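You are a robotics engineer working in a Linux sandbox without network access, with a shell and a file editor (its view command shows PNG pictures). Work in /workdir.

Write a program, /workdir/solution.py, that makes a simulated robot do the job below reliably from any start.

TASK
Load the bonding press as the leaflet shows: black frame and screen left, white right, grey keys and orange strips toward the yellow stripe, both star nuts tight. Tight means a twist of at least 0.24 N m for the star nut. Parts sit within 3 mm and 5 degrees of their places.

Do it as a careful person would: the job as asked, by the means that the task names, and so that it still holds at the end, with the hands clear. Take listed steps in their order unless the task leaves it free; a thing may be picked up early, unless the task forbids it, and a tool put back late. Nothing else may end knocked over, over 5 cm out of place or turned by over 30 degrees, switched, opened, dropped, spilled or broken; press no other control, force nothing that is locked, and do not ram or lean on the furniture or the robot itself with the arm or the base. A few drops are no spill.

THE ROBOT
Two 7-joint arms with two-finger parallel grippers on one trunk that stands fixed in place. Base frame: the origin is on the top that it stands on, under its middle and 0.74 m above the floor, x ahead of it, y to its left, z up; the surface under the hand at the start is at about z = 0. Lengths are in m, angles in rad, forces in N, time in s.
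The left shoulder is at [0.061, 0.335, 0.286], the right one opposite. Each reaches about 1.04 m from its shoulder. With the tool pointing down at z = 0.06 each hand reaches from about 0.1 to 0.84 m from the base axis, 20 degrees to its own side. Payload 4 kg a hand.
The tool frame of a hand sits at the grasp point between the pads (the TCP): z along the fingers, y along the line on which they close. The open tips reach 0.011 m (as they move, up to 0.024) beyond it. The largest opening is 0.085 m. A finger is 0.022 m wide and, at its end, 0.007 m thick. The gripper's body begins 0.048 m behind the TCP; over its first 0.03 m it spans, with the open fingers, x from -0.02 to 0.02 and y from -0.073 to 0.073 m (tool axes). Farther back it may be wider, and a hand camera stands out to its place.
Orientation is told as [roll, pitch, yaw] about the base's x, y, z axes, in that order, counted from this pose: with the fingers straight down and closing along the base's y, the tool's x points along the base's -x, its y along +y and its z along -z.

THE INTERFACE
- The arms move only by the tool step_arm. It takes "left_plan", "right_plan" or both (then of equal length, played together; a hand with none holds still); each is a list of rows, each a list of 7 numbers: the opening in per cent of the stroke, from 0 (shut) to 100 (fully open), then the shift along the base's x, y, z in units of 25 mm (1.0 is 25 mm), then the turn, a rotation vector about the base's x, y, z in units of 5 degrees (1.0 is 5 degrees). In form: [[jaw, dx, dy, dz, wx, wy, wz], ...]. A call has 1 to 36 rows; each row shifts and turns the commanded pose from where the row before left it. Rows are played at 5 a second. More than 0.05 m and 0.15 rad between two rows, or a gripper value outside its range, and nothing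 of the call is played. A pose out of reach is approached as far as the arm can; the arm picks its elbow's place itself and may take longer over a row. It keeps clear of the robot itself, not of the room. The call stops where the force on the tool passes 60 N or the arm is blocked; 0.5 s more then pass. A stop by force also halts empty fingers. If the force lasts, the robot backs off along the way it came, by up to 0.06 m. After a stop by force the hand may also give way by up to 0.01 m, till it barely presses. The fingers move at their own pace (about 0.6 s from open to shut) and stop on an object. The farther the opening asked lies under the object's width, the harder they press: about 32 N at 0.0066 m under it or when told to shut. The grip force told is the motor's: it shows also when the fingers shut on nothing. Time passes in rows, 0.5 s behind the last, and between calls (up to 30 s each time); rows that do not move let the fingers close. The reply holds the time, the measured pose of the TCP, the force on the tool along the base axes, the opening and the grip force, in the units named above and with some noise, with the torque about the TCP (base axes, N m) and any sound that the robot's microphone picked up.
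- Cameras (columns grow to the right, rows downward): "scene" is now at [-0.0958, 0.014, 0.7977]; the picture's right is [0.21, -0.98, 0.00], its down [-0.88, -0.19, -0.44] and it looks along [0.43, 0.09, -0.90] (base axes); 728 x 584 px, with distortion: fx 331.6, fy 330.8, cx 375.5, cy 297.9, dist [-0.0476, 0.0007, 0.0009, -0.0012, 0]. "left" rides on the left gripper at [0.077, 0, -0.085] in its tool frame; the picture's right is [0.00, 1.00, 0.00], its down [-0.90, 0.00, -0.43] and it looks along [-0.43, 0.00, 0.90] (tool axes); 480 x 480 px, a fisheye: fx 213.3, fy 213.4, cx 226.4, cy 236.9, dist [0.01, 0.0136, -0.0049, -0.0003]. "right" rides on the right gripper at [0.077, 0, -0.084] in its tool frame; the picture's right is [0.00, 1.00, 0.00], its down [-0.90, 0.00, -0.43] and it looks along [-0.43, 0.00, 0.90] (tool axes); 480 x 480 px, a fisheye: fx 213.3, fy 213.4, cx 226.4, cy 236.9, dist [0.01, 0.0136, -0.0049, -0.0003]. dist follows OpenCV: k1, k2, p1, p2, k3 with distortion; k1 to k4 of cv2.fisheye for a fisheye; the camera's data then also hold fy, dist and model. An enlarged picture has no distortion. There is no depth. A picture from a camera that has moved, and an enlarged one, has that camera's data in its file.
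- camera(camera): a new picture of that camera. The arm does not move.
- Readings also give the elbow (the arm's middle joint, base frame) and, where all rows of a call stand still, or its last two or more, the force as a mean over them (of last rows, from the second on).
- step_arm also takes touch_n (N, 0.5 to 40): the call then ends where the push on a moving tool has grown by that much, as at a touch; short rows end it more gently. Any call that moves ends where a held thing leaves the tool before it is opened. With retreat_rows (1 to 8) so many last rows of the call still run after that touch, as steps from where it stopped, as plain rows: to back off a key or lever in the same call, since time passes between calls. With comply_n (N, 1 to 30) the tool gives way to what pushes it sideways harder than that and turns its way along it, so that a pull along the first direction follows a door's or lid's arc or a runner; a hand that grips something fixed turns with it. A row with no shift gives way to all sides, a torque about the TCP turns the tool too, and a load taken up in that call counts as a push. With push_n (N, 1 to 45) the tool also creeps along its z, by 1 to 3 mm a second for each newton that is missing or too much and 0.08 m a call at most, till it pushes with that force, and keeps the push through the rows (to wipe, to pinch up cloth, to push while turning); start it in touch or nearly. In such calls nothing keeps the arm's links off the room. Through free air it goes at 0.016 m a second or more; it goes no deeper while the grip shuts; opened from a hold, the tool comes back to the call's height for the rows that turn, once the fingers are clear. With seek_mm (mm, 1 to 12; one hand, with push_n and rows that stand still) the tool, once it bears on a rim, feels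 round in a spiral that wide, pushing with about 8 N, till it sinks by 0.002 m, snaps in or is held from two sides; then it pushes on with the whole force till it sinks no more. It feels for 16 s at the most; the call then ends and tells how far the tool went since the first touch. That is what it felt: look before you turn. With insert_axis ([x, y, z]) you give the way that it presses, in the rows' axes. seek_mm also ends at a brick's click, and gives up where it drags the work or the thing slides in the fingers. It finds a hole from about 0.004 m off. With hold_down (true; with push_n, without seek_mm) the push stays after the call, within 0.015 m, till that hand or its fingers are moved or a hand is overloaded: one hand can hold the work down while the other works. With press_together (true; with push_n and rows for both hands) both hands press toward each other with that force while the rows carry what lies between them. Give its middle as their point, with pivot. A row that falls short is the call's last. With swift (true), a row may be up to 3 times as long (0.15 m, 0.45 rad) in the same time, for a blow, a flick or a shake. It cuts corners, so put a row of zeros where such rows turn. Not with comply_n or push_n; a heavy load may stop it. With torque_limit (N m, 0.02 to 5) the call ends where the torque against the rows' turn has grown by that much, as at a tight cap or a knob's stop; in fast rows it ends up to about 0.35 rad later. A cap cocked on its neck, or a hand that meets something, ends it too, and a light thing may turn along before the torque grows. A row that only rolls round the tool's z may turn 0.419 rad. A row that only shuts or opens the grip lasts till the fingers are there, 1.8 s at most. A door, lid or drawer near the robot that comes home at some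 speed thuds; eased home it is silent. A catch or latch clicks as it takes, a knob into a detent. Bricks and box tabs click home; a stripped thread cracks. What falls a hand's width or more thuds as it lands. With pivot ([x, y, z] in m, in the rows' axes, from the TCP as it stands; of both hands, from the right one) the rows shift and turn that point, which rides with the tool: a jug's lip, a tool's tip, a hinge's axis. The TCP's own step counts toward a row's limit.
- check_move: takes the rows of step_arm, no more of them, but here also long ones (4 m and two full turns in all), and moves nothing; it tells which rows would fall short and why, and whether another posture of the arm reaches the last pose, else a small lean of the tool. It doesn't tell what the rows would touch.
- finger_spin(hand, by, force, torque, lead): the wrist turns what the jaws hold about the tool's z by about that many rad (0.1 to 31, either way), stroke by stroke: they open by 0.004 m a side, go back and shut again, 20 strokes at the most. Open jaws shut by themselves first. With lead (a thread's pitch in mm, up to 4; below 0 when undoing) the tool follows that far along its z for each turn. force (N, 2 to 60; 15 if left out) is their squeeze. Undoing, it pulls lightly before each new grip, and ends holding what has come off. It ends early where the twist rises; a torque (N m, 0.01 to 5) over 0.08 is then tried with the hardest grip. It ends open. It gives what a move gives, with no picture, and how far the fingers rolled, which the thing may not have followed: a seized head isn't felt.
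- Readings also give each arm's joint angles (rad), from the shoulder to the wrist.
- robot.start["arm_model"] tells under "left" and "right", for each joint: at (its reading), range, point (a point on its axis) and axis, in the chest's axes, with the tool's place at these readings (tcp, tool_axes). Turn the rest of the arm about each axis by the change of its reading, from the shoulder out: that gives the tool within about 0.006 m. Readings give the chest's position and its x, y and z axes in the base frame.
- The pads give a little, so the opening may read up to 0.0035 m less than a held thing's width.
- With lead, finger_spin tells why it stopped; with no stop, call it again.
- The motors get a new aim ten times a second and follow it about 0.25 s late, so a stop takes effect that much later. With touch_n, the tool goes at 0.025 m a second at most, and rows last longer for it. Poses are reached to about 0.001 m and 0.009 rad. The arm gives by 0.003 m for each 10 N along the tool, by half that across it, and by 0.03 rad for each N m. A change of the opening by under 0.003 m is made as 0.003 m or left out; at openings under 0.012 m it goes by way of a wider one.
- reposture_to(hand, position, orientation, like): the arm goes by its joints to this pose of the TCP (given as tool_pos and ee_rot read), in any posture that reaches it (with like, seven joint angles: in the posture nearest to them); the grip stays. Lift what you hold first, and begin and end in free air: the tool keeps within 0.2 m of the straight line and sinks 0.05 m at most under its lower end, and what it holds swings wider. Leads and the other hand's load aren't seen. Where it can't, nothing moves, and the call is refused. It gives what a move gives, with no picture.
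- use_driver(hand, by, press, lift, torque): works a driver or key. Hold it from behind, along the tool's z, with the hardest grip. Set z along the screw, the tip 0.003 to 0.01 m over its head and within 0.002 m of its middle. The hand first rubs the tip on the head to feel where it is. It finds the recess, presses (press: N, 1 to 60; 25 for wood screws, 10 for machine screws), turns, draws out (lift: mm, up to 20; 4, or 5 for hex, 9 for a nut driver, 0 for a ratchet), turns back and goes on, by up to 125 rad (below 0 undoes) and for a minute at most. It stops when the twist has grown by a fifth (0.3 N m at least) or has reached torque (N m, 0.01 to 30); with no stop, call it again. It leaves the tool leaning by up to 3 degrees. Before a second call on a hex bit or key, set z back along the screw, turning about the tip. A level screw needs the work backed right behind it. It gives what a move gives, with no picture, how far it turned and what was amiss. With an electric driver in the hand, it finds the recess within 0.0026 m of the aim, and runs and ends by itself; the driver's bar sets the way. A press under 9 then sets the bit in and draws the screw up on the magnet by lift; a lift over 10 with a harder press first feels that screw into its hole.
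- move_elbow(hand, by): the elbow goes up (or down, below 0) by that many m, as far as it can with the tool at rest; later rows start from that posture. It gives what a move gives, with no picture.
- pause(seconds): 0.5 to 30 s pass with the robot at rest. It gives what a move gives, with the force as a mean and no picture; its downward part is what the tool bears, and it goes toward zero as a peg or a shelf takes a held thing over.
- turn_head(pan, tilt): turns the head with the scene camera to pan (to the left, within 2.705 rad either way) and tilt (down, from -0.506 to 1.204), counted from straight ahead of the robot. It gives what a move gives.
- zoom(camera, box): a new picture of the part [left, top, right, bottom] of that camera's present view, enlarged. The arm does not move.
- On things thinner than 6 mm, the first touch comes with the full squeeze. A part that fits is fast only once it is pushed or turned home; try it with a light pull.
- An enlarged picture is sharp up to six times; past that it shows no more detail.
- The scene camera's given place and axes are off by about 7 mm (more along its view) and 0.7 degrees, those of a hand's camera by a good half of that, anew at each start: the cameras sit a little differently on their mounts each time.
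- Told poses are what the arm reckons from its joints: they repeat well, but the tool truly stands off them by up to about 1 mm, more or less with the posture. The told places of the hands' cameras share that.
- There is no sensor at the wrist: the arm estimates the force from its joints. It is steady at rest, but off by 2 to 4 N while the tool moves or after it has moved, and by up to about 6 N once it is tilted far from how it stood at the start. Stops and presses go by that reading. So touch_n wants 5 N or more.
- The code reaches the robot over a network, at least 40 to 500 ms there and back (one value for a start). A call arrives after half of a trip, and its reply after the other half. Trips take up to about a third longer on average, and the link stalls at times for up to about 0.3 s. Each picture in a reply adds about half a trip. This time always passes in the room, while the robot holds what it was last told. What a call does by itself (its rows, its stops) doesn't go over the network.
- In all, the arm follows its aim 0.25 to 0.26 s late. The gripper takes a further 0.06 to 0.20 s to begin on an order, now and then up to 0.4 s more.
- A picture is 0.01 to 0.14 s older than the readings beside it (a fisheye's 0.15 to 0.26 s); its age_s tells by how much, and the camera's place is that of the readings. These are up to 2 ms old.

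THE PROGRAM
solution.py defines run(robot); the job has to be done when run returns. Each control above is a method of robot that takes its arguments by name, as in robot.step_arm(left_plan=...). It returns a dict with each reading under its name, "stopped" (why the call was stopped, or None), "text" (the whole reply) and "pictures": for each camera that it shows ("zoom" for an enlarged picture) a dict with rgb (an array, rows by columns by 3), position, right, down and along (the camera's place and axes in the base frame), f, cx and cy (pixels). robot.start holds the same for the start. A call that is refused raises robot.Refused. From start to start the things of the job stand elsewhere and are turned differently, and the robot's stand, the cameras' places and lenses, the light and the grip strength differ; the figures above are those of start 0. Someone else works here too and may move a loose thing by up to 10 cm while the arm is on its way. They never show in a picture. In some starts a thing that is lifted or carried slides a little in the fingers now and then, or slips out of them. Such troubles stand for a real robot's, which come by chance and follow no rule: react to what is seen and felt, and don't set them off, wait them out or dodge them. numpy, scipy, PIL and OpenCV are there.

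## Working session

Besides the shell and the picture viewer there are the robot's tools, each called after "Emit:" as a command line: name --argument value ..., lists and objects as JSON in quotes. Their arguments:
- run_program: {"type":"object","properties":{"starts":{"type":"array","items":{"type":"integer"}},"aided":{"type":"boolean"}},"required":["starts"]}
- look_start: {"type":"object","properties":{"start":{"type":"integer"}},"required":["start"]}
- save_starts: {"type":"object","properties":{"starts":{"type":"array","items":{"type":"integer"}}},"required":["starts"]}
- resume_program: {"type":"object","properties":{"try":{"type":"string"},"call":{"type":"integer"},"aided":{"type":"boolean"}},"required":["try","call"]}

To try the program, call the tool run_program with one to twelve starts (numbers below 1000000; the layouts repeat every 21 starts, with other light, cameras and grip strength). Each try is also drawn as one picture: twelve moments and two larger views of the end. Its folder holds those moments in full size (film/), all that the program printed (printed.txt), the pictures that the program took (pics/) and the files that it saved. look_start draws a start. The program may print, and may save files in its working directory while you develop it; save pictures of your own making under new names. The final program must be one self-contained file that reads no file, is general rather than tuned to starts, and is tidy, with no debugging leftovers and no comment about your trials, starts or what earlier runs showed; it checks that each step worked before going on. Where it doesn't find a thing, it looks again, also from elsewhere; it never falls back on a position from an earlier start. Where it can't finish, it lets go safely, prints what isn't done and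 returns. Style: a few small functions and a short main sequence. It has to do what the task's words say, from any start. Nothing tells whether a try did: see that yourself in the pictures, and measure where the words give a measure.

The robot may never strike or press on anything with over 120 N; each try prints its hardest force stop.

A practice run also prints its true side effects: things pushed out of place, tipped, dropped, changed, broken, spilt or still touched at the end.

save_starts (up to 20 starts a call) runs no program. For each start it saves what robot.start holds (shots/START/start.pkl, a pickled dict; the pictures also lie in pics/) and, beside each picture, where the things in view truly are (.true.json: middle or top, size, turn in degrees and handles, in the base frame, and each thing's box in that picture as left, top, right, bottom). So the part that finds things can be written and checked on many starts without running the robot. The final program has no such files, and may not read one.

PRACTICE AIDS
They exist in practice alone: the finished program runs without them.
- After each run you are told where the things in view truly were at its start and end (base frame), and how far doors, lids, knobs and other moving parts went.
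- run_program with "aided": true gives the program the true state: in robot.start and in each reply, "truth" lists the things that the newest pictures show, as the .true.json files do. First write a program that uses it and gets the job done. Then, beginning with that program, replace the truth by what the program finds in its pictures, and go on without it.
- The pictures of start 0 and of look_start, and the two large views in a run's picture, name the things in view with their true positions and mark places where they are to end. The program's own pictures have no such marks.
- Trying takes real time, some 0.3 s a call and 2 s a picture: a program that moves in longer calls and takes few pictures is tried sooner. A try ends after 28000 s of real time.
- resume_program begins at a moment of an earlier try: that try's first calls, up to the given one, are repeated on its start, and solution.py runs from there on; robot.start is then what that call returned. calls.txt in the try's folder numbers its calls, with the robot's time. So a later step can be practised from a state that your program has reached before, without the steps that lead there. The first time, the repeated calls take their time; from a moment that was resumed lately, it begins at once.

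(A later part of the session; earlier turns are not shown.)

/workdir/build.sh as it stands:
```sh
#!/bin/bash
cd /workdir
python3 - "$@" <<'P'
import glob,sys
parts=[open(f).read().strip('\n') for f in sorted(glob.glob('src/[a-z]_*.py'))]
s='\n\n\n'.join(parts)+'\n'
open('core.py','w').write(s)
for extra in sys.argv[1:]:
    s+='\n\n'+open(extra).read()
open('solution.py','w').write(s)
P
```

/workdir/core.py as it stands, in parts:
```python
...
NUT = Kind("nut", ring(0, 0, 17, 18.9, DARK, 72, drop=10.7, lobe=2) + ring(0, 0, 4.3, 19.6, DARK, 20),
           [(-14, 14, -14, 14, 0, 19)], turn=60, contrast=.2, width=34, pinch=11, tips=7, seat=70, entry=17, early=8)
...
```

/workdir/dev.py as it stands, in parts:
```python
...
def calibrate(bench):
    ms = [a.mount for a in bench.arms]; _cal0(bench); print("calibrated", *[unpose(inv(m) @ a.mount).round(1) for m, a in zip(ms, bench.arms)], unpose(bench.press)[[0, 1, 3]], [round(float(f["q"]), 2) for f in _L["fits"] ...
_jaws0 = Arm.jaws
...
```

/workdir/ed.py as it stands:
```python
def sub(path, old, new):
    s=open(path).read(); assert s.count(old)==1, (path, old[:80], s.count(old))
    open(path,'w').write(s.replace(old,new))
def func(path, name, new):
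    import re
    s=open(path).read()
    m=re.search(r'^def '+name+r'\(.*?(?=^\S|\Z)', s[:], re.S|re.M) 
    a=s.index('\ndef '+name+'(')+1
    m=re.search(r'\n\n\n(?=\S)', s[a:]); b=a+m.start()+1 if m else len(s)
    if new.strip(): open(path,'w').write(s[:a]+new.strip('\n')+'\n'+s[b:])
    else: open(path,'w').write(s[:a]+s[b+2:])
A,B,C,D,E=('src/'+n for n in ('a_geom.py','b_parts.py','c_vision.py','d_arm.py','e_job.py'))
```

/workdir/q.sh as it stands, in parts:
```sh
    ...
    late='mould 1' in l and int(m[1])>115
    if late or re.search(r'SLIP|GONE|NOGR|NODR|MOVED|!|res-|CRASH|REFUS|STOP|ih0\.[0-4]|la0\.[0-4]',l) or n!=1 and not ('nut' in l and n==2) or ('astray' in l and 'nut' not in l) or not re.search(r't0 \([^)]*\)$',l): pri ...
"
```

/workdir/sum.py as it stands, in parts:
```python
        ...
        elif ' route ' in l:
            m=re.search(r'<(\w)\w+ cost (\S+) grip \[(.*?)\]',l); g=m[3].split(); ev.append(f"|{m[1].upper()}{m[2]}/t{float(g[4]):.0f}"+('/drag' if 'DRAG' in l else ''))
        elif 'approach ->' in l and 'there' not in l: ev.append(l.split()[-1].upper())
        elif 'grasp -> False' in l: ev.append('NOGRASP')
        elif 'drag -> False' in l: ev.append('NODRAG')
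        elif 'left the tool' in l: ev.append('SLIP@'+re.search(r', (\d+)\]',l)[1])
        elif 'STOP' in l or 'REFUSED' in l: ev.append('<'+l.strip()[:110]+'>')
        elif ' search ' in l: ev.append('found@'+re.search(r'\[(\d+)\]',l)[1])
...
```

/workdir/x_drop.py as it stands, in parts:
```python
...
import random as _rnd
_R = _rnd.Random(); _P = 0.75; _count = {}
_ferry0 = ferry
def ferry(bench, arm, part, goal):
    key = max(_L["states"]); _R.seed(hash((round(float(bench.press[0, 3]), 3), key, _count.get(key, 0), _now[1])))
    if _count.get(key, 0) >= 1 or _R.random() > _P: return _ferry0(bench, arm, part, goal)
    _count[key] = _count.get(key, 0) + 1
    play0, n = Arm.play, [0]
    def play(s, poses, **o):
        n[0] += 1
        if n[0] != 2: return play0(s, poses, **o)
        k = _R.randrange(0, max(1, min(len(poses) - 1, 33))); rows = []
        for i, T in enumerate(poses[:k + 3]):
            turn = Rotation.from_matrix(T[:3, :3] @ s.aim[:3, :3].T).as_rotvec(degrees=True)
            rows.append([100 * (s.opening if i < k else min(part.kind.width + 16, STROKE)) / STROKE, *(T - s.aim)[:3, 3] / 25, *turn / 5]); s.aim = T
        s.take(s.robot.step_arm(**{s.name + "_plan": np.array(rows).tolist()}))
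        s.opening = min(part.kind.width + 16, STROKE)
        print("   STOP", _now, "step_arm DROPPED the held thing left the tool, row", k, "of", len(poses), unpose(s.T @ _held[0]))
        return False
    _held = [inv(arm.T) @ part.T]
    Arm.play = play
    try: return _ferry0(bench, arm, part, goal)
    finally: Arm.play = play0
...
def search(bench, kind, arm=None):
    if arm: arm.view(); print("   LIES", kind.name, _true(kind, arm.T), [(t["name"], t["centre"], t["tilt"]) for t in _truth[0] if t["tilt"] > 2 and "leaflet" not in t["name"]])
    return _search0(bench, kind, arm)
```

```bash
cd /workdir && python3 - <<'E'
from ed import *
sub('x_drop.py','if _count.get(key, 0) >= 1 or _R.random() > _P:','if _count.get(key, 0) >= (3 if part.kind is NUT else 1) or _R.random() > _P:')
sub('x_drop.py','k = _R.randrange(0, max(1, min(len(poses) - 1, 33))); rows = []','m = max(1, min(len(poses) - 1, 33)); k = _R.randrange(max(0, m - 6) if part.kind is NUT else 0, m); rows = []')
sub('x_drop.py','_P = 0.75','_P = 0.85')
sub('sum.py',"('/drag' if 'DRAG' in l else '')","('/drag' if 'DRAG' in l else '/right' if 'RIGHT' in l else '')+('/UP' if 'UPnut' in l else '')")
sub('sum.py',"elif 'drag -> False' in l: ev.append('NODRAG')","elif 'drag -> False' in l: ev.append('NODRAG')\n        elif 'right -> False' in l: ev.append('NORIGHT')\n        elif 'LIES' in l: ev.append('('+re.search(r' (t\\d+|\\?) ',l)[1]+')')")
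sub('sum.py',"ev.append('SLIP@'+","ev.append(('DROP@' if 'DROPPED' in l else 'SLIP@')+")
E
cat > q2.sh <<'E'
#!/bin/bash
# steps that needed more than one plain recovery
python3 sum.py $1 | python3 -c "
import sys,re
tot=0
for l in sys.stdin:
    l=l.rstrip()
    if l.startswith('###'): print(l[:140],l[-45:]); continue
    if 'calibrated' in l: continue
    n=l.count('|'); d=l.count('DROP@')+l.count('SLIP@'); tot+=d
    slow=any(int(b)-int(a)>25 for a,b in re.findall(r'(?:DROP|SLIP)@(\d+) \S+ found@(\d+)',l))
    if slow or re.search(r'GONE|NOGR|NODR|NORI|MISS|!|res-|CRASH|REFUS|STOP|ih0\.[0-4]|la0\.[0-4]|/UP',l) or n>d+1+('nut' in l) or not re.search(r't0 \([^)]*\)$',l): print(re.sub(r' OK \[[^)]*\)',' OK',re.sub(r' +',' ',l))[:${2:-330}])
print('drops',tot)
"
E
chmod +x q2.sh; ./build.sh dev.py x_drop.py
```

```text
(no output)
```

Emit:
run_program --starts '[0,2,3,5,6,8,11,12,13,14]' --aided true

```text
start 0: the program ran to its end; ended at 2167 s after 1190 calls; force stops 0; side effects: none; picture: runs/027_start0/film.png
truly, at the start (base frame, m): alignment mould middle [0.072, 0.583, 0.014], turned 100.0 degrees; black phone frame middle [0.237, 0.364, 0.017], turned -95.0 degrees; black front screen middle [0.39, 0.445, 0.016], turned 85.0 degrees; silicone pad middle [0.218, -0.08, 0.017], turned -102.0 degrees; pressure block middle [0.385, -0.071, 0.01], turned -94.0 degrees; alignment mould middle [0.236, -0.382, 0.014], turned -115.0 degrees; white phone frame middle [0.244, 0.458, 0.017], turned 85.0 degrees; white front screen middle [0.382, 0.352, 0.016], turned -95.0 degrees; silicone pad middle [0.198, -0.171, 0.017], turned -102.0 degrees; pressure block middle [0.393, -0.174, 0.01], turned -106.0 degrees; bridge bar middle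 [0.417, 0.146, 0.006], turned -85.0 degrees; star nut middle [0.337, 0.56, 0.01], turned 124.0 degrees; star nut middle [0.329, -0.259, 0.01], turned 152.0 degrees; press leaflet middle [0.573, 0.162, 0.133], turned -92.0 degrees; sealed ampelvo carton middle [0.611, 0.46, 0.051], turned -91.0 degrees; ribbed screen rest middle [0.31, 0.405, 0.007], turned -95.0 degrees
truly, at the end (base frame, m): alignment mould middle [0.258, 0.202, 0.03], turned 90.0 degrees; black phone frame middle [0.257, 0.202, 0.027], turned -90.0 degrees; black front screen middle [0.257, 0.202, 0.031], turned -90.0 degrees; silicone pad middle [0.258, 0.202, 0.035], turned -90.0 degrees; pressure block middle [0.257, 0.202, 0.048], turned -90.0 degrees; alignment mould middle [0.258, 0.098, 0.03], turned -90.0 degrees; white phone frame middle [0.258, 0.098, 0.027], turned -90.0 degrees; white front screen middle [0.258, 0.099, 0.031], turned -90.0 degrees; silicone pad middle [0.259, 0.099, 0.035], turned -90.0 degrees; pressure block middle [0.257, 0.099, 0.048], turned -90.0 degrees; bridge bar middle [0.257, 0.151, 0.064], turned -90.0 degrees; star nut middle [0.258, 0.272, 0.08], turned 62.0 degrees; star nut middle [0.258, 0.028, 0.08], turned 179.0 degrees; ribbed screen rest middle [0.31, 0.405, 0.007], turned -95.0 degrees; ribbed mat rest middle [0.208, -0.125, 0.007], turned -102.0 degrees; sealed ampelvo carton middle [0.619, 0.59, 0.051], turned -88.0 degrees
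0.1044] [1.553, 0.581, 0.702, 1.948, -0.518, 0.794, -2.995] [0.29, -0.07, 0.01] None
   SPIN [2143.7, 1173] 9.652 6 [0.2578, 0.0283, 0.1023] [1.035, 0.517, -0.04, 1.923, 0.031, 0.705, -0.871] [0.37, -0.32, 0.05] the twist at the wrist rose to the torque asked for
      jaws 0: width 35.2 squeeze 32.4 z 102.5 F [-1.7, -1.0, 1.3] tq before -0.02
      jaws 48: width 48.0 squeeze 0.1 z 102.3 F [-2.0, -1.6, 0.4] tq before 0.43
 [1181] resists -> True q=0.75/10 #275 truth [258  28  80] 179.0 t0 [30.1, 30.1, 30.1, 30.2, 29.5, 29.5, 29.5, 29.4]
      jaws 42: width 42.0 squeeze 0.0 z 102.2 F [-1.8, -1.7, 0.3] tq before 0.13
 [1186] look_at <nut [258.57  27.84  70.58  89.37  -0.     0.01]> -> view q=0.93/1 #276 truth [258  28  80] 179.0 t0
 [1188] sight -> [257.65 150.69   0.36   0.33   0.01   0.  ] q=0.85/1 #276
 [1188] inspect -> seated truth [258  28  80] 179.0 t0 lies [ 0.2  -0.45  0.23 29.04 -0.01 -0.  ]
The press is loaded and both nuts are tight.
END [2166.8, 1190] real 1223 s cpu 139

start 2: the program ran to its end; ended at 3629 s after 2469 calls; force stops 0; side effects: none; picture: runs/027_start2/film.png
truly, at the start (base frame, m): alignment mould middle [0.229, 0.351, 0.014], turned -108.0 degrees; black phone frame middle [0.197, 0.068, 0.017], turned -78.0 degrees; black front screen middle [0.321, 0.19, 0.016], turned 102.0 degrees; silicone pad middle [0.192, -0.35, 0.017], turned -81.0 degrees; pressure block middle [0.392, -0.355, 0.01], turned -92.0 degrees; alignment mould middle [0.105, -0.602, 0.014], turned -124.0 degrees; white phone frame middle [0.178, 0.16, 0.017], turned 102.0 degrees; white front screen middle [0.34, 0.098, 0.016], turned -78.0 degrees; silicone pad middle [0.207, -0.443, 0.017], turned -81.0 degrees; pressure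 block middle [0.372, -0.69, 0.01], turned -8.0 degrees; bridge bar middle [0.414, -0.15, 0.006], turned -84.0 degrees; star nut middle [0.448, 0.264, 0.01], turned 83.0 degrees; star nut middle [0.259, -0.557, 0.01], turned 41.0 degrees; press leaflet middle [0.589, -0.156, 0.133], turned -87.0 degrees; sealed cragfil carton middle [0.621, -0.455, 0.052], turned -89.0 degrees; sealed cragfil carton middle [0.617, -0.585, 0.052], turned -93.0 degrees
truly, at the end (base frame, m): alignment mould middle [0.258, -0.098, 0.03], turned -90.0 degrees; black phone frame middle [0.258, -0.098, 0.027], turned -90.0 degrees; black front screen middle [0.258, -0.098, 0.031], turned -90.0 degrees; silicone pad middle [0.258, -0.099, 0.035], turned -90.0 degrees; pressure block middle [0.257, -0.099, 0.048], turned -90.0 degrees; alignment mould middle [0.258, -0.202, 0.03], turned -90.0 degrees; white phone frame middle [0.259, -0.202, 0.027], turned -90.0 degrees; white front screen middle [0.259, -0.202, 0.031], turned -90.0 degrees; silicone pad middle [0.259, -0.202, 0.035], turned -90.0 degrees; pressure block middle [0.259, -0.201, 0.048], turned 90.0 degrees; bridge bar middle [0.258, -0.151, 0.064], turned -90.0 degrees; star nut middle [0.334, 0.089, 0.015], turned 50.0 degrees; star nut middle [0.259, -0.557, 0.01], turned 41.0 degrees; ribbed screen rest middle [0.254, 0.127, 0.007], turned -79.0 degrees; sealed cragfil carton middle [0.617, -0.585, 0.052], turned -93.0 degrees; sealed ampelvo carton middle [0.619, 0.29, 0.051], turned -88.0 degrees
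138.36   44.22   -6.98    4.44   22.16]> -> None q=0.25/108 #884 truth [334  89  15] 50.0 t0
 [2298] approach -> gone
   LIES nut truth [334  89  15] 50.0 t0 []
 [2370] detect left nut -> [<nut [ 312.38 -188.07    7.91   -5.51    7.03   17.9 ]>] q=0.66/141 #920
 [2378] search nut -> <nut [ 312.38 -188.07    7.91   -5.51    7.03   17.9 ]>
 [2378] route <nut [ 312.38 -188.07    7.91   -5.51    7.03   17.9 ]> -> <right cost 94 grip [  0.     0.    30.32 180.    -0.     0.  ] to [  0.  122.4  70.  120. ]>
 [2383] look_at <nut [ 312.38 -188.07    7.91   -5.51    7.03   17.9 ]> -> None q=0.18/108 #925 truth [334  89  15] 50.0 t0
 [2383] approach -> gone
   LIES nut truth [334  89  15] 50.0 t0 []
 [2460] detect left nut -> [<nut [ 190.09 -214.26    0.08  -29.07   -0.     -0.  ]>] q=0.68/141 #963
 [2468] search nut -> <nut [ 190.09 -214.26    0.08  -29.07   -0.     -0.  ]>
Stopped: the nut can't be brought to its place. Not done: nut (left), nut (right)
END [3629.3, 2469] real 2884 s cpu 946

start 3: the program ran to its end; ended at 1948 s after 1299 calls; force stops 0; side effects: none; picture: runs/027_start3/film.png
truly, at the start (base frame, m): alignment mould middle [0.341, 0.68, 0.014], turned 84.0 degrees; black phone frame middle [0.234, 0.361, 0.017], turned -81.0 degrees; black front screen middle [0.364, 0.476, 0.016], turned 99.0 degrees; silicone pad middle [0.19, -0.053, 0.017], turned -116.0 degrees; pressure block middle [0.408, -0.293, 0.01], turned -119.0 degrees; alignment mould middle [0.244, -0.351, 0.014], turned 60.0 degrees; white phone frame middle [0.22, 0.454, 0.017], turned 99.0 degrees; white front screen middle [0.379, 0.383, 0.016], turned -81.0 degrees; silicone pad middle [0.15, -0.138, 0.017], turned -116.0 degrees; pressure block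 middle [0.457, -0.145, 0.01], turned -90.0 degrees; bridge bar middle [0.403, 0.137, 0.006], turned -76.0 degrees; star nut middle [0.362, 0.58, 0.01], turned 135.0 degrees; star nut middle [0.428, -0.046, 0.01], turned 99.0 degrees; press leaflet middle [0.564, 0.153, 0.133], turned -89.0 degrees; ribbed mat rest middle [0.17, -0.095, 0.007], turned -116.0 degrees; sealed cragfil carton middle [0.621, -0.155, 0.052], turned -89.0 degrees
truly, at the end (base frame, m): alignment mould middle [0.258, 0.202, 0.03], turned 90.0 degrees; black phone frame middle [0.258, 0.202, 0.027], turned -90.0 degrees; black front screen middle [0.258, 0.202, 0.031], turned -90.0 degrees; silicone pad middle [0.258, 0.203, 0.035], turned -90.0 degrees; pressure block middle [0.257, 0.099, 0.048], turned -90.0 degrees; alignment mould middle [0.258, 0.098, 0.03], turned 90.0 degrees; white phone frame middle [0.258, 0.098, 0.027], turned -90.0 degrees; white front screen middle [0.258, 0.098, 0.031], turned -90.0 degrees; silicone pad middle [0.258, 0.098, 0.035], turned -90.0 degrees; pressure block middle [0.259, 0.202, 0.048], turned -90.0 degrees; bridge bar middle [0.258, 0.151, 0.064], turned -90.0 degrees; star nut middle [0.289, 0.248, 0.034], turned 22.0 degrees; star nut middle [0.258, 0.272, 0.08], turned 49.0 degrees; ribbed screen rest middle [0.296, 0.418, 0.007], turned -81.0 degrees; sealed cragfil carton middle [0.617, -0.285, 0.052], turned -93.0 degrees; sealed ampelvo carton middle [0.619, 0.59, 0.051], turned -88.0 degrees
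.4, -0.7, -1.2] tq before 0.48
      jaws 0: width 34.4 squeeze 40.7 z 103.7 F [-0.8, -0.1, -1.0] tq before -0.2
      jaws 48: width 47.6 squeeze 0.0 z 103.5 F [-2.2, -2.1, 0.5] tq before -0.06
      jaws 0: width 34.4 squeeze 40.4 z 103.5 F [-2.0, -1.1, 0.4] tq before -0.32
      jaws 48: width 48.4 squeeze 0.0 z 103.5 F [-2.8, -2.2, 0.2] tq before -0.06
 [1079] resists -> True q=0.81/20 #304 truth [258 272  80] 49.0 t0 [43.5, 43.5, 43.5, 26.7, 19.5, 19.5, 19.5, 19.5, 18.8, 18.8, 18.8, 18.8, 18.8]
      jaws 42: width 41.6 squeeze 0.1 z 103.4 F [-2.9, -2.0, 0.2] tq before -0.3
 [1084] look_at <nut [258.63 272.19  70.62  78.76   0.01  -0.01]> -> view q=0.89/1 #305 truth [258 272  80] 49.0 t0
 [1086] sight -> [258.02 149.62   0.86  -0.01   0.01  -0.  ] q=0.83/1 #305
 [1086] inspect -> seated truth [258 272  80] 49.0 t0 lies [ 0.57  0.17 -0.23 18.77 -0.02 -0.02]
== nut -1 at call [1674.1, 1086]
Stopped: the nut wasn't found. Not done: nut (right)
END [1948.2, 1299] real 1485 s cpu 297

start 5: the program ran to its end; ended at 2558 s after 1629 calls; force stops 0; side effects: none; picture: runs/027_start5/film.png
truly, at the start (base frame, m): alignment mould middle [0.179, 0.524, 0.014], turned -146.0 degrees; black phone frame middle [0.215, 0.259, 0.017], turned -90.0 degrees; black front screen middle [0.36, 0.354, 0.016], turned 90.0 degrees; silicone pad middle [0.219, -0.162, 0.017], turned -101.0 degrees; pressure block middle [0.446, -0.073, 0.01], turned -9.0 degrees; alignment mould middle [0.251, -0.442, 0.014], turned -42.0 degrees; white phone frame middle [0.214, 0.353, 0.017], turned 90.0 degrees; white front screen middle [0.361, 0.26, 0.016], turned -90.0 degrees; silicone pad middle [0.202, -0.254, 0.017], turned -101.0 degrees; pressure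 block middle [0.428, -0.245, 0.01], turned -101.0 degrees; bridge bar middle [0.372, 0.057, 0.006], turned -88.0 degrees; star nut middle [0.455, 0.508, 0.01], turned 151.0 degrees; star nut middle [0.37, -0.367, 0.01], turned -73.0 degrees; ribbed screen rest middle [0.284, 0.307, 0.007], turned -90.0 degrees; ribbed mat rest middle [0.211, -0.208, 0.007], turned -101.0 degrees; press leaflet middle [0.612, 0.063, 0.133], turned -93.0 degrees
truly, at the end (base frame, m): alignment mould middle [0.258, 0.102, 0.03], turned 90.0 degrees; black phone frame middle [0.258, 0.102, 0.027], turned -90.0 degrees; black front screen middle [0.258, 0.102, 0.031], turned -90.0 degrees; silicone pad middle [0.258, 0.101, 0.035], turned -90.0 degrees; pressure block middle [0.257, 0.102, 0.048], turned 90.0 degrees; alignment mould middle [0.258, -0.002, 0.03], turned -90.0 degrees; white phone frame middle [0.258, -0.002, 0.027], turned -90.0 degrees; white front screen middle [0.258, -0.002, 0.031], turned -90.0 degrees; silicone pad middle [0.258, -0.001, 0.035], turned -90.0 degrees; pressure block middle [0.257, -0.001, 0.048], turned -90.0 degrees; bridge bar middle [0.257, 0.049, 0.064], turned -90.0 degrees; star nut middle [0.364, 0.295, 0.015], turned 56.0 degrees; star nut middle [0.258, 0.172, 0.08], turned -72.0 degrees; ribbed screen rest middle [0.284, 0.307, 0.007], turned -90.0 degrees; ribbed mat rest middle [0.211, -0.208, 0.007], turned -101.0 degrees; sealed ampelvo carton middle [0.619, 0.49, 0.051], turned -88.0 degrees
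8] sight -> [257.7   50.98  -0.57  -0.32  -0.01   0.02] q=0.89/1 #396
 [1338] inspect -> seated truth [258 172  80] -72.0 t0 lies [ 0.48 -0.47  0.35 17.76  0.02 -0.01]
== nut -1 at call [2156.5, 1338]
 [1415] detect right nut -> [<nut [280.71  60.37  22.29  23.63  10.18 -19.27]>] q=0.62/141 #435
 [1419] detect right nut -> [<UPnut [292.65  -1.47  69.96  35.36  14.38 -21.65]>] q=0.70/257 #437
 [1419] search nut -> <UPnut [292.65  -1.47  69.96  35.36  14.38 -21.65]>
 [1419] route <UPnut [292.65  -1.47  69.96  35.36  14.38 -21.65]> -> <right cost 0 grip [   0.      0.     36.69 -120.     -0.      0.  ] to [135. -90.   0.  30.]>
 [1422] look_at <UPnut [292.65  -1.47  69.96  35.36  14.38 -21.65]> -> None q=0.23/108 #438 truth [258 172  80] -72.0 t0
 [1422] approach -> gone
   LIES nut truth [258 172  80] -72.0 t0 [('bridge bar', [0.257, 0.049, 0.064], 180), ('star nut', [0.364, 0.295, 0.015], 180)]
Stopped: the nut wasn't found. Not done: nut (right)
END [2557.6, 1629] real 1887 s cpu 434

start 6: the program ran to its end; ended at 3428 s after 2150 calls; force stops 0; side effects: none; picture: runs/027_start6/film.png
truly, at the start (base frame, m): alignment mould middle [0.176, 0.649, 0.014], turned 106.0 degrees; black phone frame middle [0.213, 0.385, 0.017], turned -88.0 degrees; black front screen middle [0.356, 0.484, 0.016], turned 92.0 degrees; silicone pad middle [0.197, -0.099, 0.017], turned -103.0 degrees; pressure block middle [0.347, -0.082, 0.01], turned -92.0 degrees; alignment mould middle [0.249, -0.365, 0.014], turned -161.0 degrees; white phone frame middle [0.21, 0.479, 0.017], turned 92.0 degrees; white front screen middle [0.359, 0.39, 0.016], turned -88.0 degrees; silicone pad middle [0.177, -0.19, 0.017], turned -103.0 degrees; pressure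 block middle [0.368, -0.217, 0.01], turned -89.0 degrees; bridge bar middle [0.37, 0.145, 0.006], turned -92.0 degrees; star nut middle [0.398, 0.641, 0.01], turned -101.0 degrees; star nut middle [0.436, -0.309, 0.01], turned -4.0 degrees; ribbed screen rest middle [0.282, 0.434, 0.007], turned -88.0 degrees; sealed ampelvo carton middle [0.611, 0.46, 0.051], turned -92.0 degrees; press leaflet middle [0.61, 0.17, 0.133], turned -93.0 degrees
truly, at the end (base frame, m): alignment mould middle [0.258, 0.202, 0.03], turned 90.0 degrees; black phone frame middle [0.257, 0.202, 0.027], turned -90.0 degrees; black front screen middle [0.257, 0.202, 0.031], turned -90.0 degrees; silicone pad middle [0.258, 0.201, 0.035], turned -90.0 degrees; pressure block middle [0.257, 0.201, 0.048], turned -90.0 degrees; alignment mould middle [0.258, 0.098, 0.03], turned -90.0 degrees; white phone frame middle [0.258, 0.098, 0.027], turned -90.0 degrees; white front screen middle [0.258, 0.097, 0.031], turned -90.0 degrees; silicone pad middle [0.258, 0.098, 0.035], turned -90.0 degrees; pressure block middle [0.257, 0.098, 0.048], turned -90.0 degrees; bridge bar middle [0.258, 0.149, 0.064], turned -90.0 degrees; star nut middle [0.258, 0.272, 0.08], turned 178.0 degrees; star nut middle [0.304, 0.147, 0.03], turned 34.0 degrees; ribbed screen rest middle [0.282, 0.435, 0.007], turned -88.0 degrees; ribbed mat rest middle [0.187, -0.145, 0.007], turned -103.0 degrees; sealed cragfil carton middle [0.617, -0.285, 0.052], turned -93.0 degrees
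6] grasp -> True
   STOP [3094.5, 1907] step_arm stopped in row 2 (left hand): the held thing left the tool; the commanded pose is now the measured one
 [1907] set_in -> False
      jaws 42: width 41.6 squeeze 0.1 z 81.9 F [0.4, -1.0, -1.6] tq before -0.37
   LIES nut truth [304 147  30] 34.0 t46 [('star nut', [0.304, 0.147, 0.03], 46)]
 [1919] detect left nut -> [<nut [304.12 142.08  21.95  10.48  10.11 -44.08]>] q=0.72/221 #594
 [1927] search nut -> <nut [304.12 142.08  21.95  10.48  10.11 -44.08]>
 [1927] route <nut [304.12 142.08  21.95  10.48  10.11 -44.08]> -> <right cost 96 grip [  -3.53   -6.12   32.41 -120.     35.      0.  ] to [  90.67 -236.37    0.   -122.16]>
 [1932] look_at <nut [304.12 142.08  21.95  10.48  10.11 -44.08]> -> None q=0.39/108 #599 truth [304 147  30] 34.0 t46
 [1932] approach -> gone
   LIES nut truth [304 147  30] 34.0 t46 [('star nut', [0.304, 0.147, 0.03], 46)]
Stopped: the nut wasn't found. Not done: nut (right)
END [3427.8, 2150] real 2372 s cpu 603

start 8: the program ran to its end; ended at 2873 s after 2239 calls; force stops 0; side effects: none; picture: runs/027_start8/film.png
truly, at the start (base frame, m): alignment mould middle [0.292, 0.336, 0.014], turned -157.0 degrees; black phone frame middle [0.139, 0.058, 0.017], turned -91.0 degrees; black front screen middle [0.286, 0.15, 0.016], turned 89.0 degrees; silicone pad middle [0.201, -0.385, 0.017], turned -93.0 degrees; pressure block middle [0.38, -0.674, 0.01], turned 116.0 degrees; alignment mould middle [0.079, -0.65, 0.014], turned 50.0 degrees; white phone frame middle [0.141, 0.152, 0.017], turned 89.0 degrees; white front screen middle [0.285, 0.056, 0.016], turned -91.0 degrees; silicone pad middle [0.196, -0.479, 0.017], turned -93.0 degrees; pressure block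 middle [0.358, -0.447, 0.01], turned -77.0 degrees; bridge bar middle [0.398, -0.106, 0.006], turned -90.0 degrees; star nut middle [0.404, 0.279, 0.01], turned -30.0 degrees; star nut middle [0.314, -0.569, 0.01], turned -168.0 degrees; press leaflet middle [0.552, -0.156, 0.133], turned -85.0 degrees; sealed ampelvo carton middle [0.611, 0.16, 0.051], turned -91.0 degrees; sealed cragfil carton middle [0.621, -0.455, 0.052], turned -89.0 degrees
truly, at the end (base frame, m): alignment mould middle [0.258, -0.098, 0.03], turned -90.0 degrees; black phone frame middle [0.259, -0.098, 0.027], turned -90.0 degrees; black front screen middle [0.259, -0.098, 0.031], turned -90.0 degrees; silicone pad middle [0.259, -0.098, 0.035], turned -90.0 degrees; pressure block middle [0.257, -0.202, 0.048], turned -90.0 degrees; alignment mould middle [0.258, -0.202, 0.03], turned 90.0 degrees; white phone frame middle [0.258, -0.202, 0.027], turned -90.0 degrees; white front screen middle [0.258, -0.202, 0.031], turned -90.0 degrees; silicone pad middle [0.259, -0.201, 0.035], turned -90.0 degrees; pressure block middle [0.259, -0.098, 0.048], turned -90.0 degrees; bridge bar middle [0.258, -0.151, 0.064], turned -90.0 degrees; star nut middle [0.304, 0.061, 0.015], turned -169.0 degrees; star nut middle [0.314, -0.569, 0.01], turned -168.0 degrees; ribbed mat rest middle [0.198, -0.432, 0.007], turned -93.0 degrees; ribbed screen rest middle [0.21, 0.104, 0.007], turned -91.0 degrees; sealed cragfil carton middle [0.617, -0.585, 0.052], turned -92.0 degrees
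]
 [2154] detect left nut -> [<nut [ 209.64 -156.64   29.01   25.22    1.22    3.54]>] q=0.67/489 #850
 [2162] detect left nut -> [<UPnut [ 182.94 -219.65   -0.82   -4.95    3.85   13.37]>] q=0.66/489 #854
 [2162] search nut -> <UPnut [ 182.94 -219.65   -0.82   -4.95    3.85   13.37]>
 [2162] route <UPnut [ 182.94 -219.65   -0.82   -4.95    3.85   13.37]> -> <right cost 74 grip [  5.58  -0.    39.08 180.   -25.     0.  ] to [ 123.08 -527.14    0.    -93.62]>
 [2167] look_at <UPnut [ 182.94 -219.65    0.     -4.95    0.      0.  ]> -> None q=0.19/108 #855 truth [304  61  15] -169.0 t6
 [2167] approach -> gone
   LIES nut truth [304  61  15] -169.0 t6 [('star nut', [0.304, 0.061, 0.015], 6)]
 [2230] detect left nut -> [<nut [ 318.29 -133.41   37.65   24.99   -9.62   19.59]>] q=0.75/225 #886
 [2238] search nut -> <nut [ 318.29 -133.41   37.65   24.99   -9.62   19.59]>
Stopped: the nut can't be brought to its place. Not done: nut (left), nut (right)
END [2872.6, 2239] real 2574 s cpu 853

start 11: the program ran to its end; ended at 2143 s after 1274 calls; force stops 0; side effects: none; picture: runs/027_start11/film.png
truly, at the start (base frame, m): alignment mould middle [0.257, 0.474, 0.014], turned -113.0 degrees; black phone frame middle [0.229, 0.152, 0.017], turned -91.0 degrees; black front screen middle [0.377, 0.242, 0.016], turned 89.0 degrees; silicone pad middle [0.233, -0.278, 0.017], turned -92.0 degrees; pressure block middle [0.388, -0.263, 0.01], turned -90.0 degrees; alignment mould middle [0.147, -0.538, 0.014], turned 152.0 degrees; white phone frame middle [0.231, 0.246, 0.017], turned 89.0 degrees; white front screen middle [0.375, 0.148, 0.016], turned -91.0 degrees; silicone pad middle [0.229, -0.372, 0.017], turned -92.0 degrees; pressure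 block middle [0.387, -0.424, 0.01], turned 165.0 degrees; bridge bar middle [0.405, -0.075, 0.006], turned -93.0 degrees; star nut middle [0.191, 0.352, 0.01], turned 15.0 degrees; star nut middle [0.482, -0.484, 0.01], turned 41.0 degrees; sealed cragfil carton middle [0.621, -0.355, 0.052], turned -89.0 degrees; sealed cragfil carton middle [0.617, -0.485, 0.052], turned -92.0 degrees; press leaflet middle [0.592, -0.056, 0.133], turned -88.0 degrees
truly, at the end (base frame, m): alignment mould middle [0.258, 0.002, 0.03], turned -90.0 degrees; black phone frame middle [0.258, 0.002, 0.027], turned -90.0 degrees; black front screen middle [0.259, 0.002, 0.031], turned -90.0 degrees; silicone pad middle [0.259, 0.002, 0.036], turned -90.0 degrees; pressure block middle [0.259, 0.001, 0.048], turned -90.0 degrees; alignment mould middle [0.258, -0.102, 0.03], turned -90.0 degrees; white phone frame middle [0.258, -0.102, 0.027], turned -90.0 degrees; white front screen middle [0.259, -0.102, 0.031], turned -90.0 degrees; silicone pad middle [0.259, -0.102, 0.035], turned -90.0 degrees; pressure block middle [0.259, -0.103, 0.048], turned -90.0 degrees; bridge bar middle [0.259, -0.05, 0.064], turned -90.0 degrees; star nut middle [0.373, 0.079, 0.018], turned -159.0 degrees; star nut middle [0.258, 0.072, 0.08], turned 65.0 degrees; ribbed mat rest middle [0.231, -0.325, 0.007], turned -92.0 degrees; ribbed screen rest middle [0.3, 0.197, 0.007], turned -91.0 degrees; sealed cragfil carton middle [0.617, -0.485, 0.052], turned -92.0 degrees
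 2.925] [0.22, -0.25, 0.04] None
   SPIN [1843.8, 1064] 10.751 6 [0.2579, 0.0726, 0.1068] [0.288, 0.515, -0.841, 2.175, 0.616, 0.696, 1.25] [0.35, -0.2, 0.05] the twist at the wrist rose to the torque asked for
      jaws 0: width 34.3 squeeze 25.1 z 106.8 F [-0.9, -3.2, -1.6] tq before -0.08
      jaws 48: width 47.6 squeeze 0.0 z 106.9 F [0.2, -1.4, -1.2] tq before 0.11
 [1072] resists -> True q=0.76/10 #325 truth [258  72  80] 65.0 t0 [35.6, 35.6, 35.6, 35.6, 35.6, 34.8, 34.8, 34.8, 34.8]
      jaws 42: width 41.6 squeeze 0.1 z 106.9 F [0.1, -1.4, -1.2] tq before 0.03
 [1077] look_at <nut [257.43  72.87  70.32  34.96   0.02  -0.  ]> -> view q=0.70/108 #326 truth [258  72  80] 65.0 t0
 [1079] sight -> [257.14 -49.82   0.15   0.13   0.     0.01] q=0.87/1 #326
 [1079] inspect -> seated truth [258  72  80] 65.0 t0 lies [  0.58   0.29   0.15 -25.17   0.    -0.02]
== nut -1 at call [1866.4, 1079]
Stopped: the nut wasn't found. Not done: nut (right)
END [2143.2, 1274] real 1572 s cpu 342

start 12: the program ran to its end; ended at 1297 s after 929 calls; force stops 0; side effects: none; picture: runs/027_start12/film.png
truly, at the start (base frame, m): alignment mould middle [0.138, 0.588, 0.014], turned -168.0 degrees; black phone frame middle [0.238, 0.356, 0.017], turned -91.0 degrees; black front screen middle [0.385, 0.447, 0.016], turned 89.0 degrees; silicone pad middle [0.209, -0.067, 0.017], turned -91.0 degrees; pressure block middle [0.37, -0.059, 0.01], turned -92.0 degrees; alignment mould middle [0.235, -0.387, 0.014], turned -176.0 degrees; white phone frame middle [0.239, 0.449, 0.017], turned 89.0 degrees; white front screen middle [0.384, 0.353, 0.016], turned -91.0 degrees; silicone pad middle [0.208, -0.161, 0.017], turned -91.0 degrees; pressure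 block middle [0.375, -0.178, 0.01], turned -162.0 degrees; bridge bar middle [0.408, 0.126, 0.006], turned -85.0 degrees; star nut middle [0.478, 0.564, 0.01], turned -82.0 degrees; star nut middle [0.452, -0.306, 0.01], turned -126.0 degrees; sealed ampelvo carton middle [0.611, 0.46, 0.051], turned -92.0 degrees; press leaflet middle [0.598, 0.129, 0.133], turned -89.0 degrees; ribbed mat rest middle [0.209, -0.114, 0.007], turned -91.0 degrees
truly, at the end (base frame, m): alignment mould middle [0.258, 0.202, 0.03], turned 90.0 degrees; black phone frame middle [0.258, 0.202, 0.027], turned -90.0 degrees; black front screen middle [0.258, 0.202, 0.031], turned -90.0 degrees; silicone pad middle [0.259, 0.202, 0.035], turned -90.0 degrees; pressure block middle [0.257, 0.203, 0.047], turned -90.0 degrees; alignment mould middle [0.258, 0.098, 0.03], turned -90.0 degrees; white phone frame middle [0.258, 0.099, 0.027], turned -90.0 degrees; white front screen middle [0.258, 0.098, 0.031], turned -90.0 degrees; silicone pad middle [0.258, 0.099, 0.035], turned -90.0 degrees; pressure block middle [0.258, 0.099, 0.047], turned -90.0 degrees; bridge bar middle [0.294, 0.145, 0.051], turned -88.0 degrees; star nut middle [0.478, 0.564, 0.01], turned -82.0 degrees; star nut middle [0.452, -0.306, 0.01], turned -126.0 degrees; ribbed screen rest middle [0.309, 0.401, 0.007], turned -91.0 degrees; ribbed mat rest middle [0.209, -0.114, 0.007], turned -91.0 degrees; sealed cragfil carton middle [0.617, -0.285, 0.052], turned -93.0 degrees
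h [258  99  48] -90.0 t0 lies [ 0.4   0.55 -0.12 -0.43  0.02 -0.01]
== bar 0 at call [1061.6, 774]
 [774] route <bar [407.08 125.     1.56  94.79   0.06  -0.  ]> -> <right cost 0 grip [  0.     0.    27.03 180.    -0.     0.  ] to [-0.  0. 58. 90.]>
 [779] look_at <bar [407.78 126.43   0.22  94.69   0.01  -0.  ]> -> view q=0.77/108 #192 truth [408 126   6] -85.0 t0
 [782] look_at <bar [407.73 126.69  -0.03  94.71   0.01   0.  ]> -> view q=0.67/108 #193 truth [408 126   6] -85.0 t0
 [782] approach -> there
      jaws 16: width 24.0 squeeze 29.9 z 26.9 F [-1.4, 1.5, 0.7] tq before 0.07
 [786] grasp -> True
   STOP [1086.4, 788] step_arm DROPPED the held thing left the tool, row 3 of 6 [257.27 150.22 100.37  89.89  -0.1   -0.11]
 [788] set_in -> False
      jaws 32: width 31.6 squeeze 0.1 z 127.3 F [-0.1, 0.6, 0.4] tq before 0.14
   LIES bar truth [294 145  51] -88.0 t0 []
Stopped: the bar wasn't found. Not done: bar (across), nut (left), nut (right)
END [1297.0, 929] real 948 s cpu 168

start 13: the program ran to its end; ended at 1774 s after 925 calls; force stops 0; side effects: none; picture: runs/027_start13/film.png
truly, at the start (base frame, m): alignment mould middle [0.202, 0.555, 0.014], turned 23.0 degrees; black phone frame middle [0.206, 0.3, 0.017], turned -93.0 degrees; black front screen middle [0.357, 0.386, 0.016], turned 87.0 degrees; silicone pad middle [0.12, -0.098, 0.017], turned -75.0 degrees; pressure block middle [0.372, -0.113, 0.01], turned -96.0 degrees; alignment mould middle [0.27, -0.375, 0.014], turned -111.0 degrees; white phone frame middle [0.211, 0.393, 0.017], turned 87.0 degrees; white front screen middle [0.352, 0.292, 0.016], turned -93.0 degrees; silicone pad middle [0.145, -0.189, 0.017], turned -75.0 degrees; pressure block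 middle [0.337, -0.194, 0.01], turned -89.0 degrees; bridge bar middle [0.338, 0.077, 0.006], turned -90.0 degrees; star nut middle [0.386, 0.491, 0.01], turned -11.0 degrees; star nut middle [0.386, -0.271, 0.01], turned 167.0 degrees; sealed ampelvo carton middle [0.561, 0.41, 0.051], turned -91.0 degrees; sealed ampelvo carton middle [0.569, 0.54, 0.051], turned -88.0 degrees; press leaflet middle [0.558, 0.114, 0.133], turned -88.0 degrees
truly, at the end (base frame, m): alignment mould middle [0.208, 0.152, 0.03], turned -90.0 degrees; black phone frame middle [0.207, 0.152, 0.027], turned -90.0 degrees; black front screen middle [0.207, 0.152, 0.031], turned -90.0 degrees; silicone pad middle [0.207, 0.153, 0.035], turned -90.0 degrees; pressure block middle [0.207, 0.152, 0.048], turned -90.0 degrees; alignment mould middle [0.208, 0.048, 0.03], turned -90.0 degrees; white phone frame middle [0.208, 0.048, 0.027], turned -90.0 degrees; silicone pad middle [0.209, 0.048, 0.035], turned -90.0 degrees; pressure block middle [0.209, 0.048, 0.048], turned -90.0 degrees; bridge bar middle [0.208, 0.101, 0.064], turned -90.0 degrees; star nut middle [0.208, 0.222, 0.08], turned -176.0 degrees; star nut middle [0.208, -0.022, 0.08], turned 178.0 degrees; sealed cragfil carton middle [0.567, -0.335, 0.052], turned -92.0 degrees; sealed ampelvo carton middle [0.569, 0.54, 0.051], turned -88.0 degrees; sealed ampelvo carton middle [0.565, 0.665, 0.051], turned -90.0 degrees; sealed cragfil carton middle [0.573, -0.46, 0.052], turned -88.0 degrees
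-0.0208, 0.1032] [1.92, 0.728, 1.274, 2.149, -0.901, 1.009, -3.061] [0.18, 0.12, -0.24] None
   SPIN [1748.1, 907] 4.346 5 [0.2098, -0.0216, 0.1046] [1.189, 0.405, 0.147, 2.136, -0.176, 0.621, -0.471] [0.01, 0.2, -0.06] the twist at the wrist rose to the torque asked for
      jaws 0: width 34.9 squeeze 22.6 z 104.7 F [-0.4, 0.7, 1.4] tq before -0.21
      jaws 48: width 48.1 squeeze 0.1 z 104.9 F [1.0, -1.1, 0.9] tq before 0.12
 [915] resists -> True q=0.84/10 #220 truth [208 -22  80] 178.0 t0 [28.5, 28.5, 28.5, 28.5, 28.1, 28.1, 28.1, 28.1]
      jaws 42: width 42.0 squeeze 0.0 z 104.8 F [1.1, -1.1, 0.9] tq before -0.05
 [920] look_at <nut [208.25 -22.14  70.27  88.05   0.01  -0.  ]> -> view q=0.81/2 #221 truth [208 -22  80] 178.0 t0
 [922] sight -> [207.73 100.98  -0.11   0.27   0.01  -0.  ] q=0.79/1 #221
 [922] inspect -> seated truth [208 -22  80] 178.0 t0 lies [-0.06 -0.73  0.37 27.78 -0.01 -0.01]
The press is loaded and both nuts are tight.
END [1774.1, 925] real 974 s cpu 105

start 14: the program ran to its end; ended at 1404 s after 840 calls; force stops 0; side effects: none; picture: runs/027_start14/film.png
truly, at the start (base frame, m): alignment mould middle [0.301, 0.563, 0.014], turned 120.0 degrees; black phone frame middle [0.217, 0.265, 0.017], turned -95.0 degrees; black front screen middle [0.37, 0.348, 0.016], turned 85.0 degrees; silicone pad middle [0.243, -0.15, 0.017], turned -100.0 degrees; pressure block middle [0.388, -0.163, 0.01], turned -90.0 degrees; alignment mould middle [0.277, -0.411, 0.014], turned 145.0 degrees; white phone frame middle [0.224, 0.359, 0.017], turned 85.0 degrees; white front screen middle [0.362, 0.254, 0.016], turned -95.0 degrees; silicone pad middle [0.227, -0.243, 0.017], turned -100.0 degrees; pressure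 block middle [0.448, -0.266, 0.01], turned -87.0 degrees; bridge bar middle [0.417, 0.049, 0.006], turned -86.0 degrees; star nut middle [0.462, 0.448, 0.01], turned -114.0 degrees; star nut middle [0.414, -0.397, 0.01], turned 8.0 degrees; press leaflet middle [0.574, 0.043, 0.133], turned -92.0 degrees; sealed cragfil carton middle [0.621, -0.255, 0.052], turned -89.0 degrees; ribbed mat rest middle [0.235, -0.196, 0.007], turned -100.0 degrees
truly, at the end (base frame, m): alignment mould middle [0.258, 0.102, 0.03], turned 90.0 degrees; black phone frame middle [0.258, 0.102, 0.027], turned -90.0 degrees; black front screen middle [0.258, 0.102, 0.031], turned -90.0 degrees; silicone pad middle [0.258, 0.102, 0.035], turned -90.0 degrees; pressure block middle [0.259, 0.102, 0.047], turned -90.0 degrees; alignment mould middle [0.258, -0.002, 0.03], turned 90.0 degrees; white phone frame middle [0.258, -0.002, 0.027], turned -90.0 degrees; white front screen middle [0.258, -0.003, 0.031], turned -90.0 degrees; silicone pad middle [0.259, -0.003, 0.035], turned -90.0 degrees; pressure block middle [0.259, -0.002, 0.047], turned -90.0 degrees; bridge bar middle [0.301, 0.05, 0.057], turned -92.0 degrees; star nut middle [0.462, 0.448, 0.01], turned -114.0 degrees; star nut middle [0.414, -0.397, 0.01], turned 8.0 degrees; ribbed screen rest middle [0.29, 0.307, 0.007], turned -95.0 degrees; ribbed mat rest middle [0.235, -0.196, 0.007], turned -100.0 degrees; sealed cragfil carton middle [0.617, -0.385, 0.052], turned -93.0 degrees
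 [0.5  0.17 0.12 0.27 0.02 0.01]
== bar 0 at call [1139.2, 694]
 [694] route <bar [417.68  47.6    0.69  94.17   0.01   0.  ]> -> <left cost 3 grip [ 0.    0.   27.03  0.   -0.    0.  ] to [-0.  0. 58. 90.]>
 [701] look_at <bar [416.37  48.73   1.14  94.    -0.01  -0.  ]> -> view q=0.84/2 #159 truth [417  49   6] -86.0 t0
 [704] look_at <bar [416.59  48.67   0.42  94.05   0.01   0.  ]> -> view q=0.87/2 #160 truth [417  49   6] -86.0 t0
 [704] approach -> there
      jaws 16: width 24.0 squeeze 19.4 z 27.4 F [-2.8, -1.9, 0.6] tq before -0.09
 [707] grasp -> True
   STOP [1171.7, 709] step_arm DROPPED the held thing left the tool, row 4 of 6 [257.56  49.15 100.11  90.03  -0.1   -0.46]
 [709] set_in -> False
      jaws 32: width 31.7 squeeze 0.2 z 127.2 F [-1.5, -1.5, -0.9] tq before -0.06
   LIES bar truth [301  50  57] -92.0 t90 [('bridge bar', [0.301, 0.05, 0.057], 90)]
Stopped: the bar wasn't found. Not done: bar (across), nut (left), nut (right)
END [1404.0, 840] real 868 s cpu 122
```

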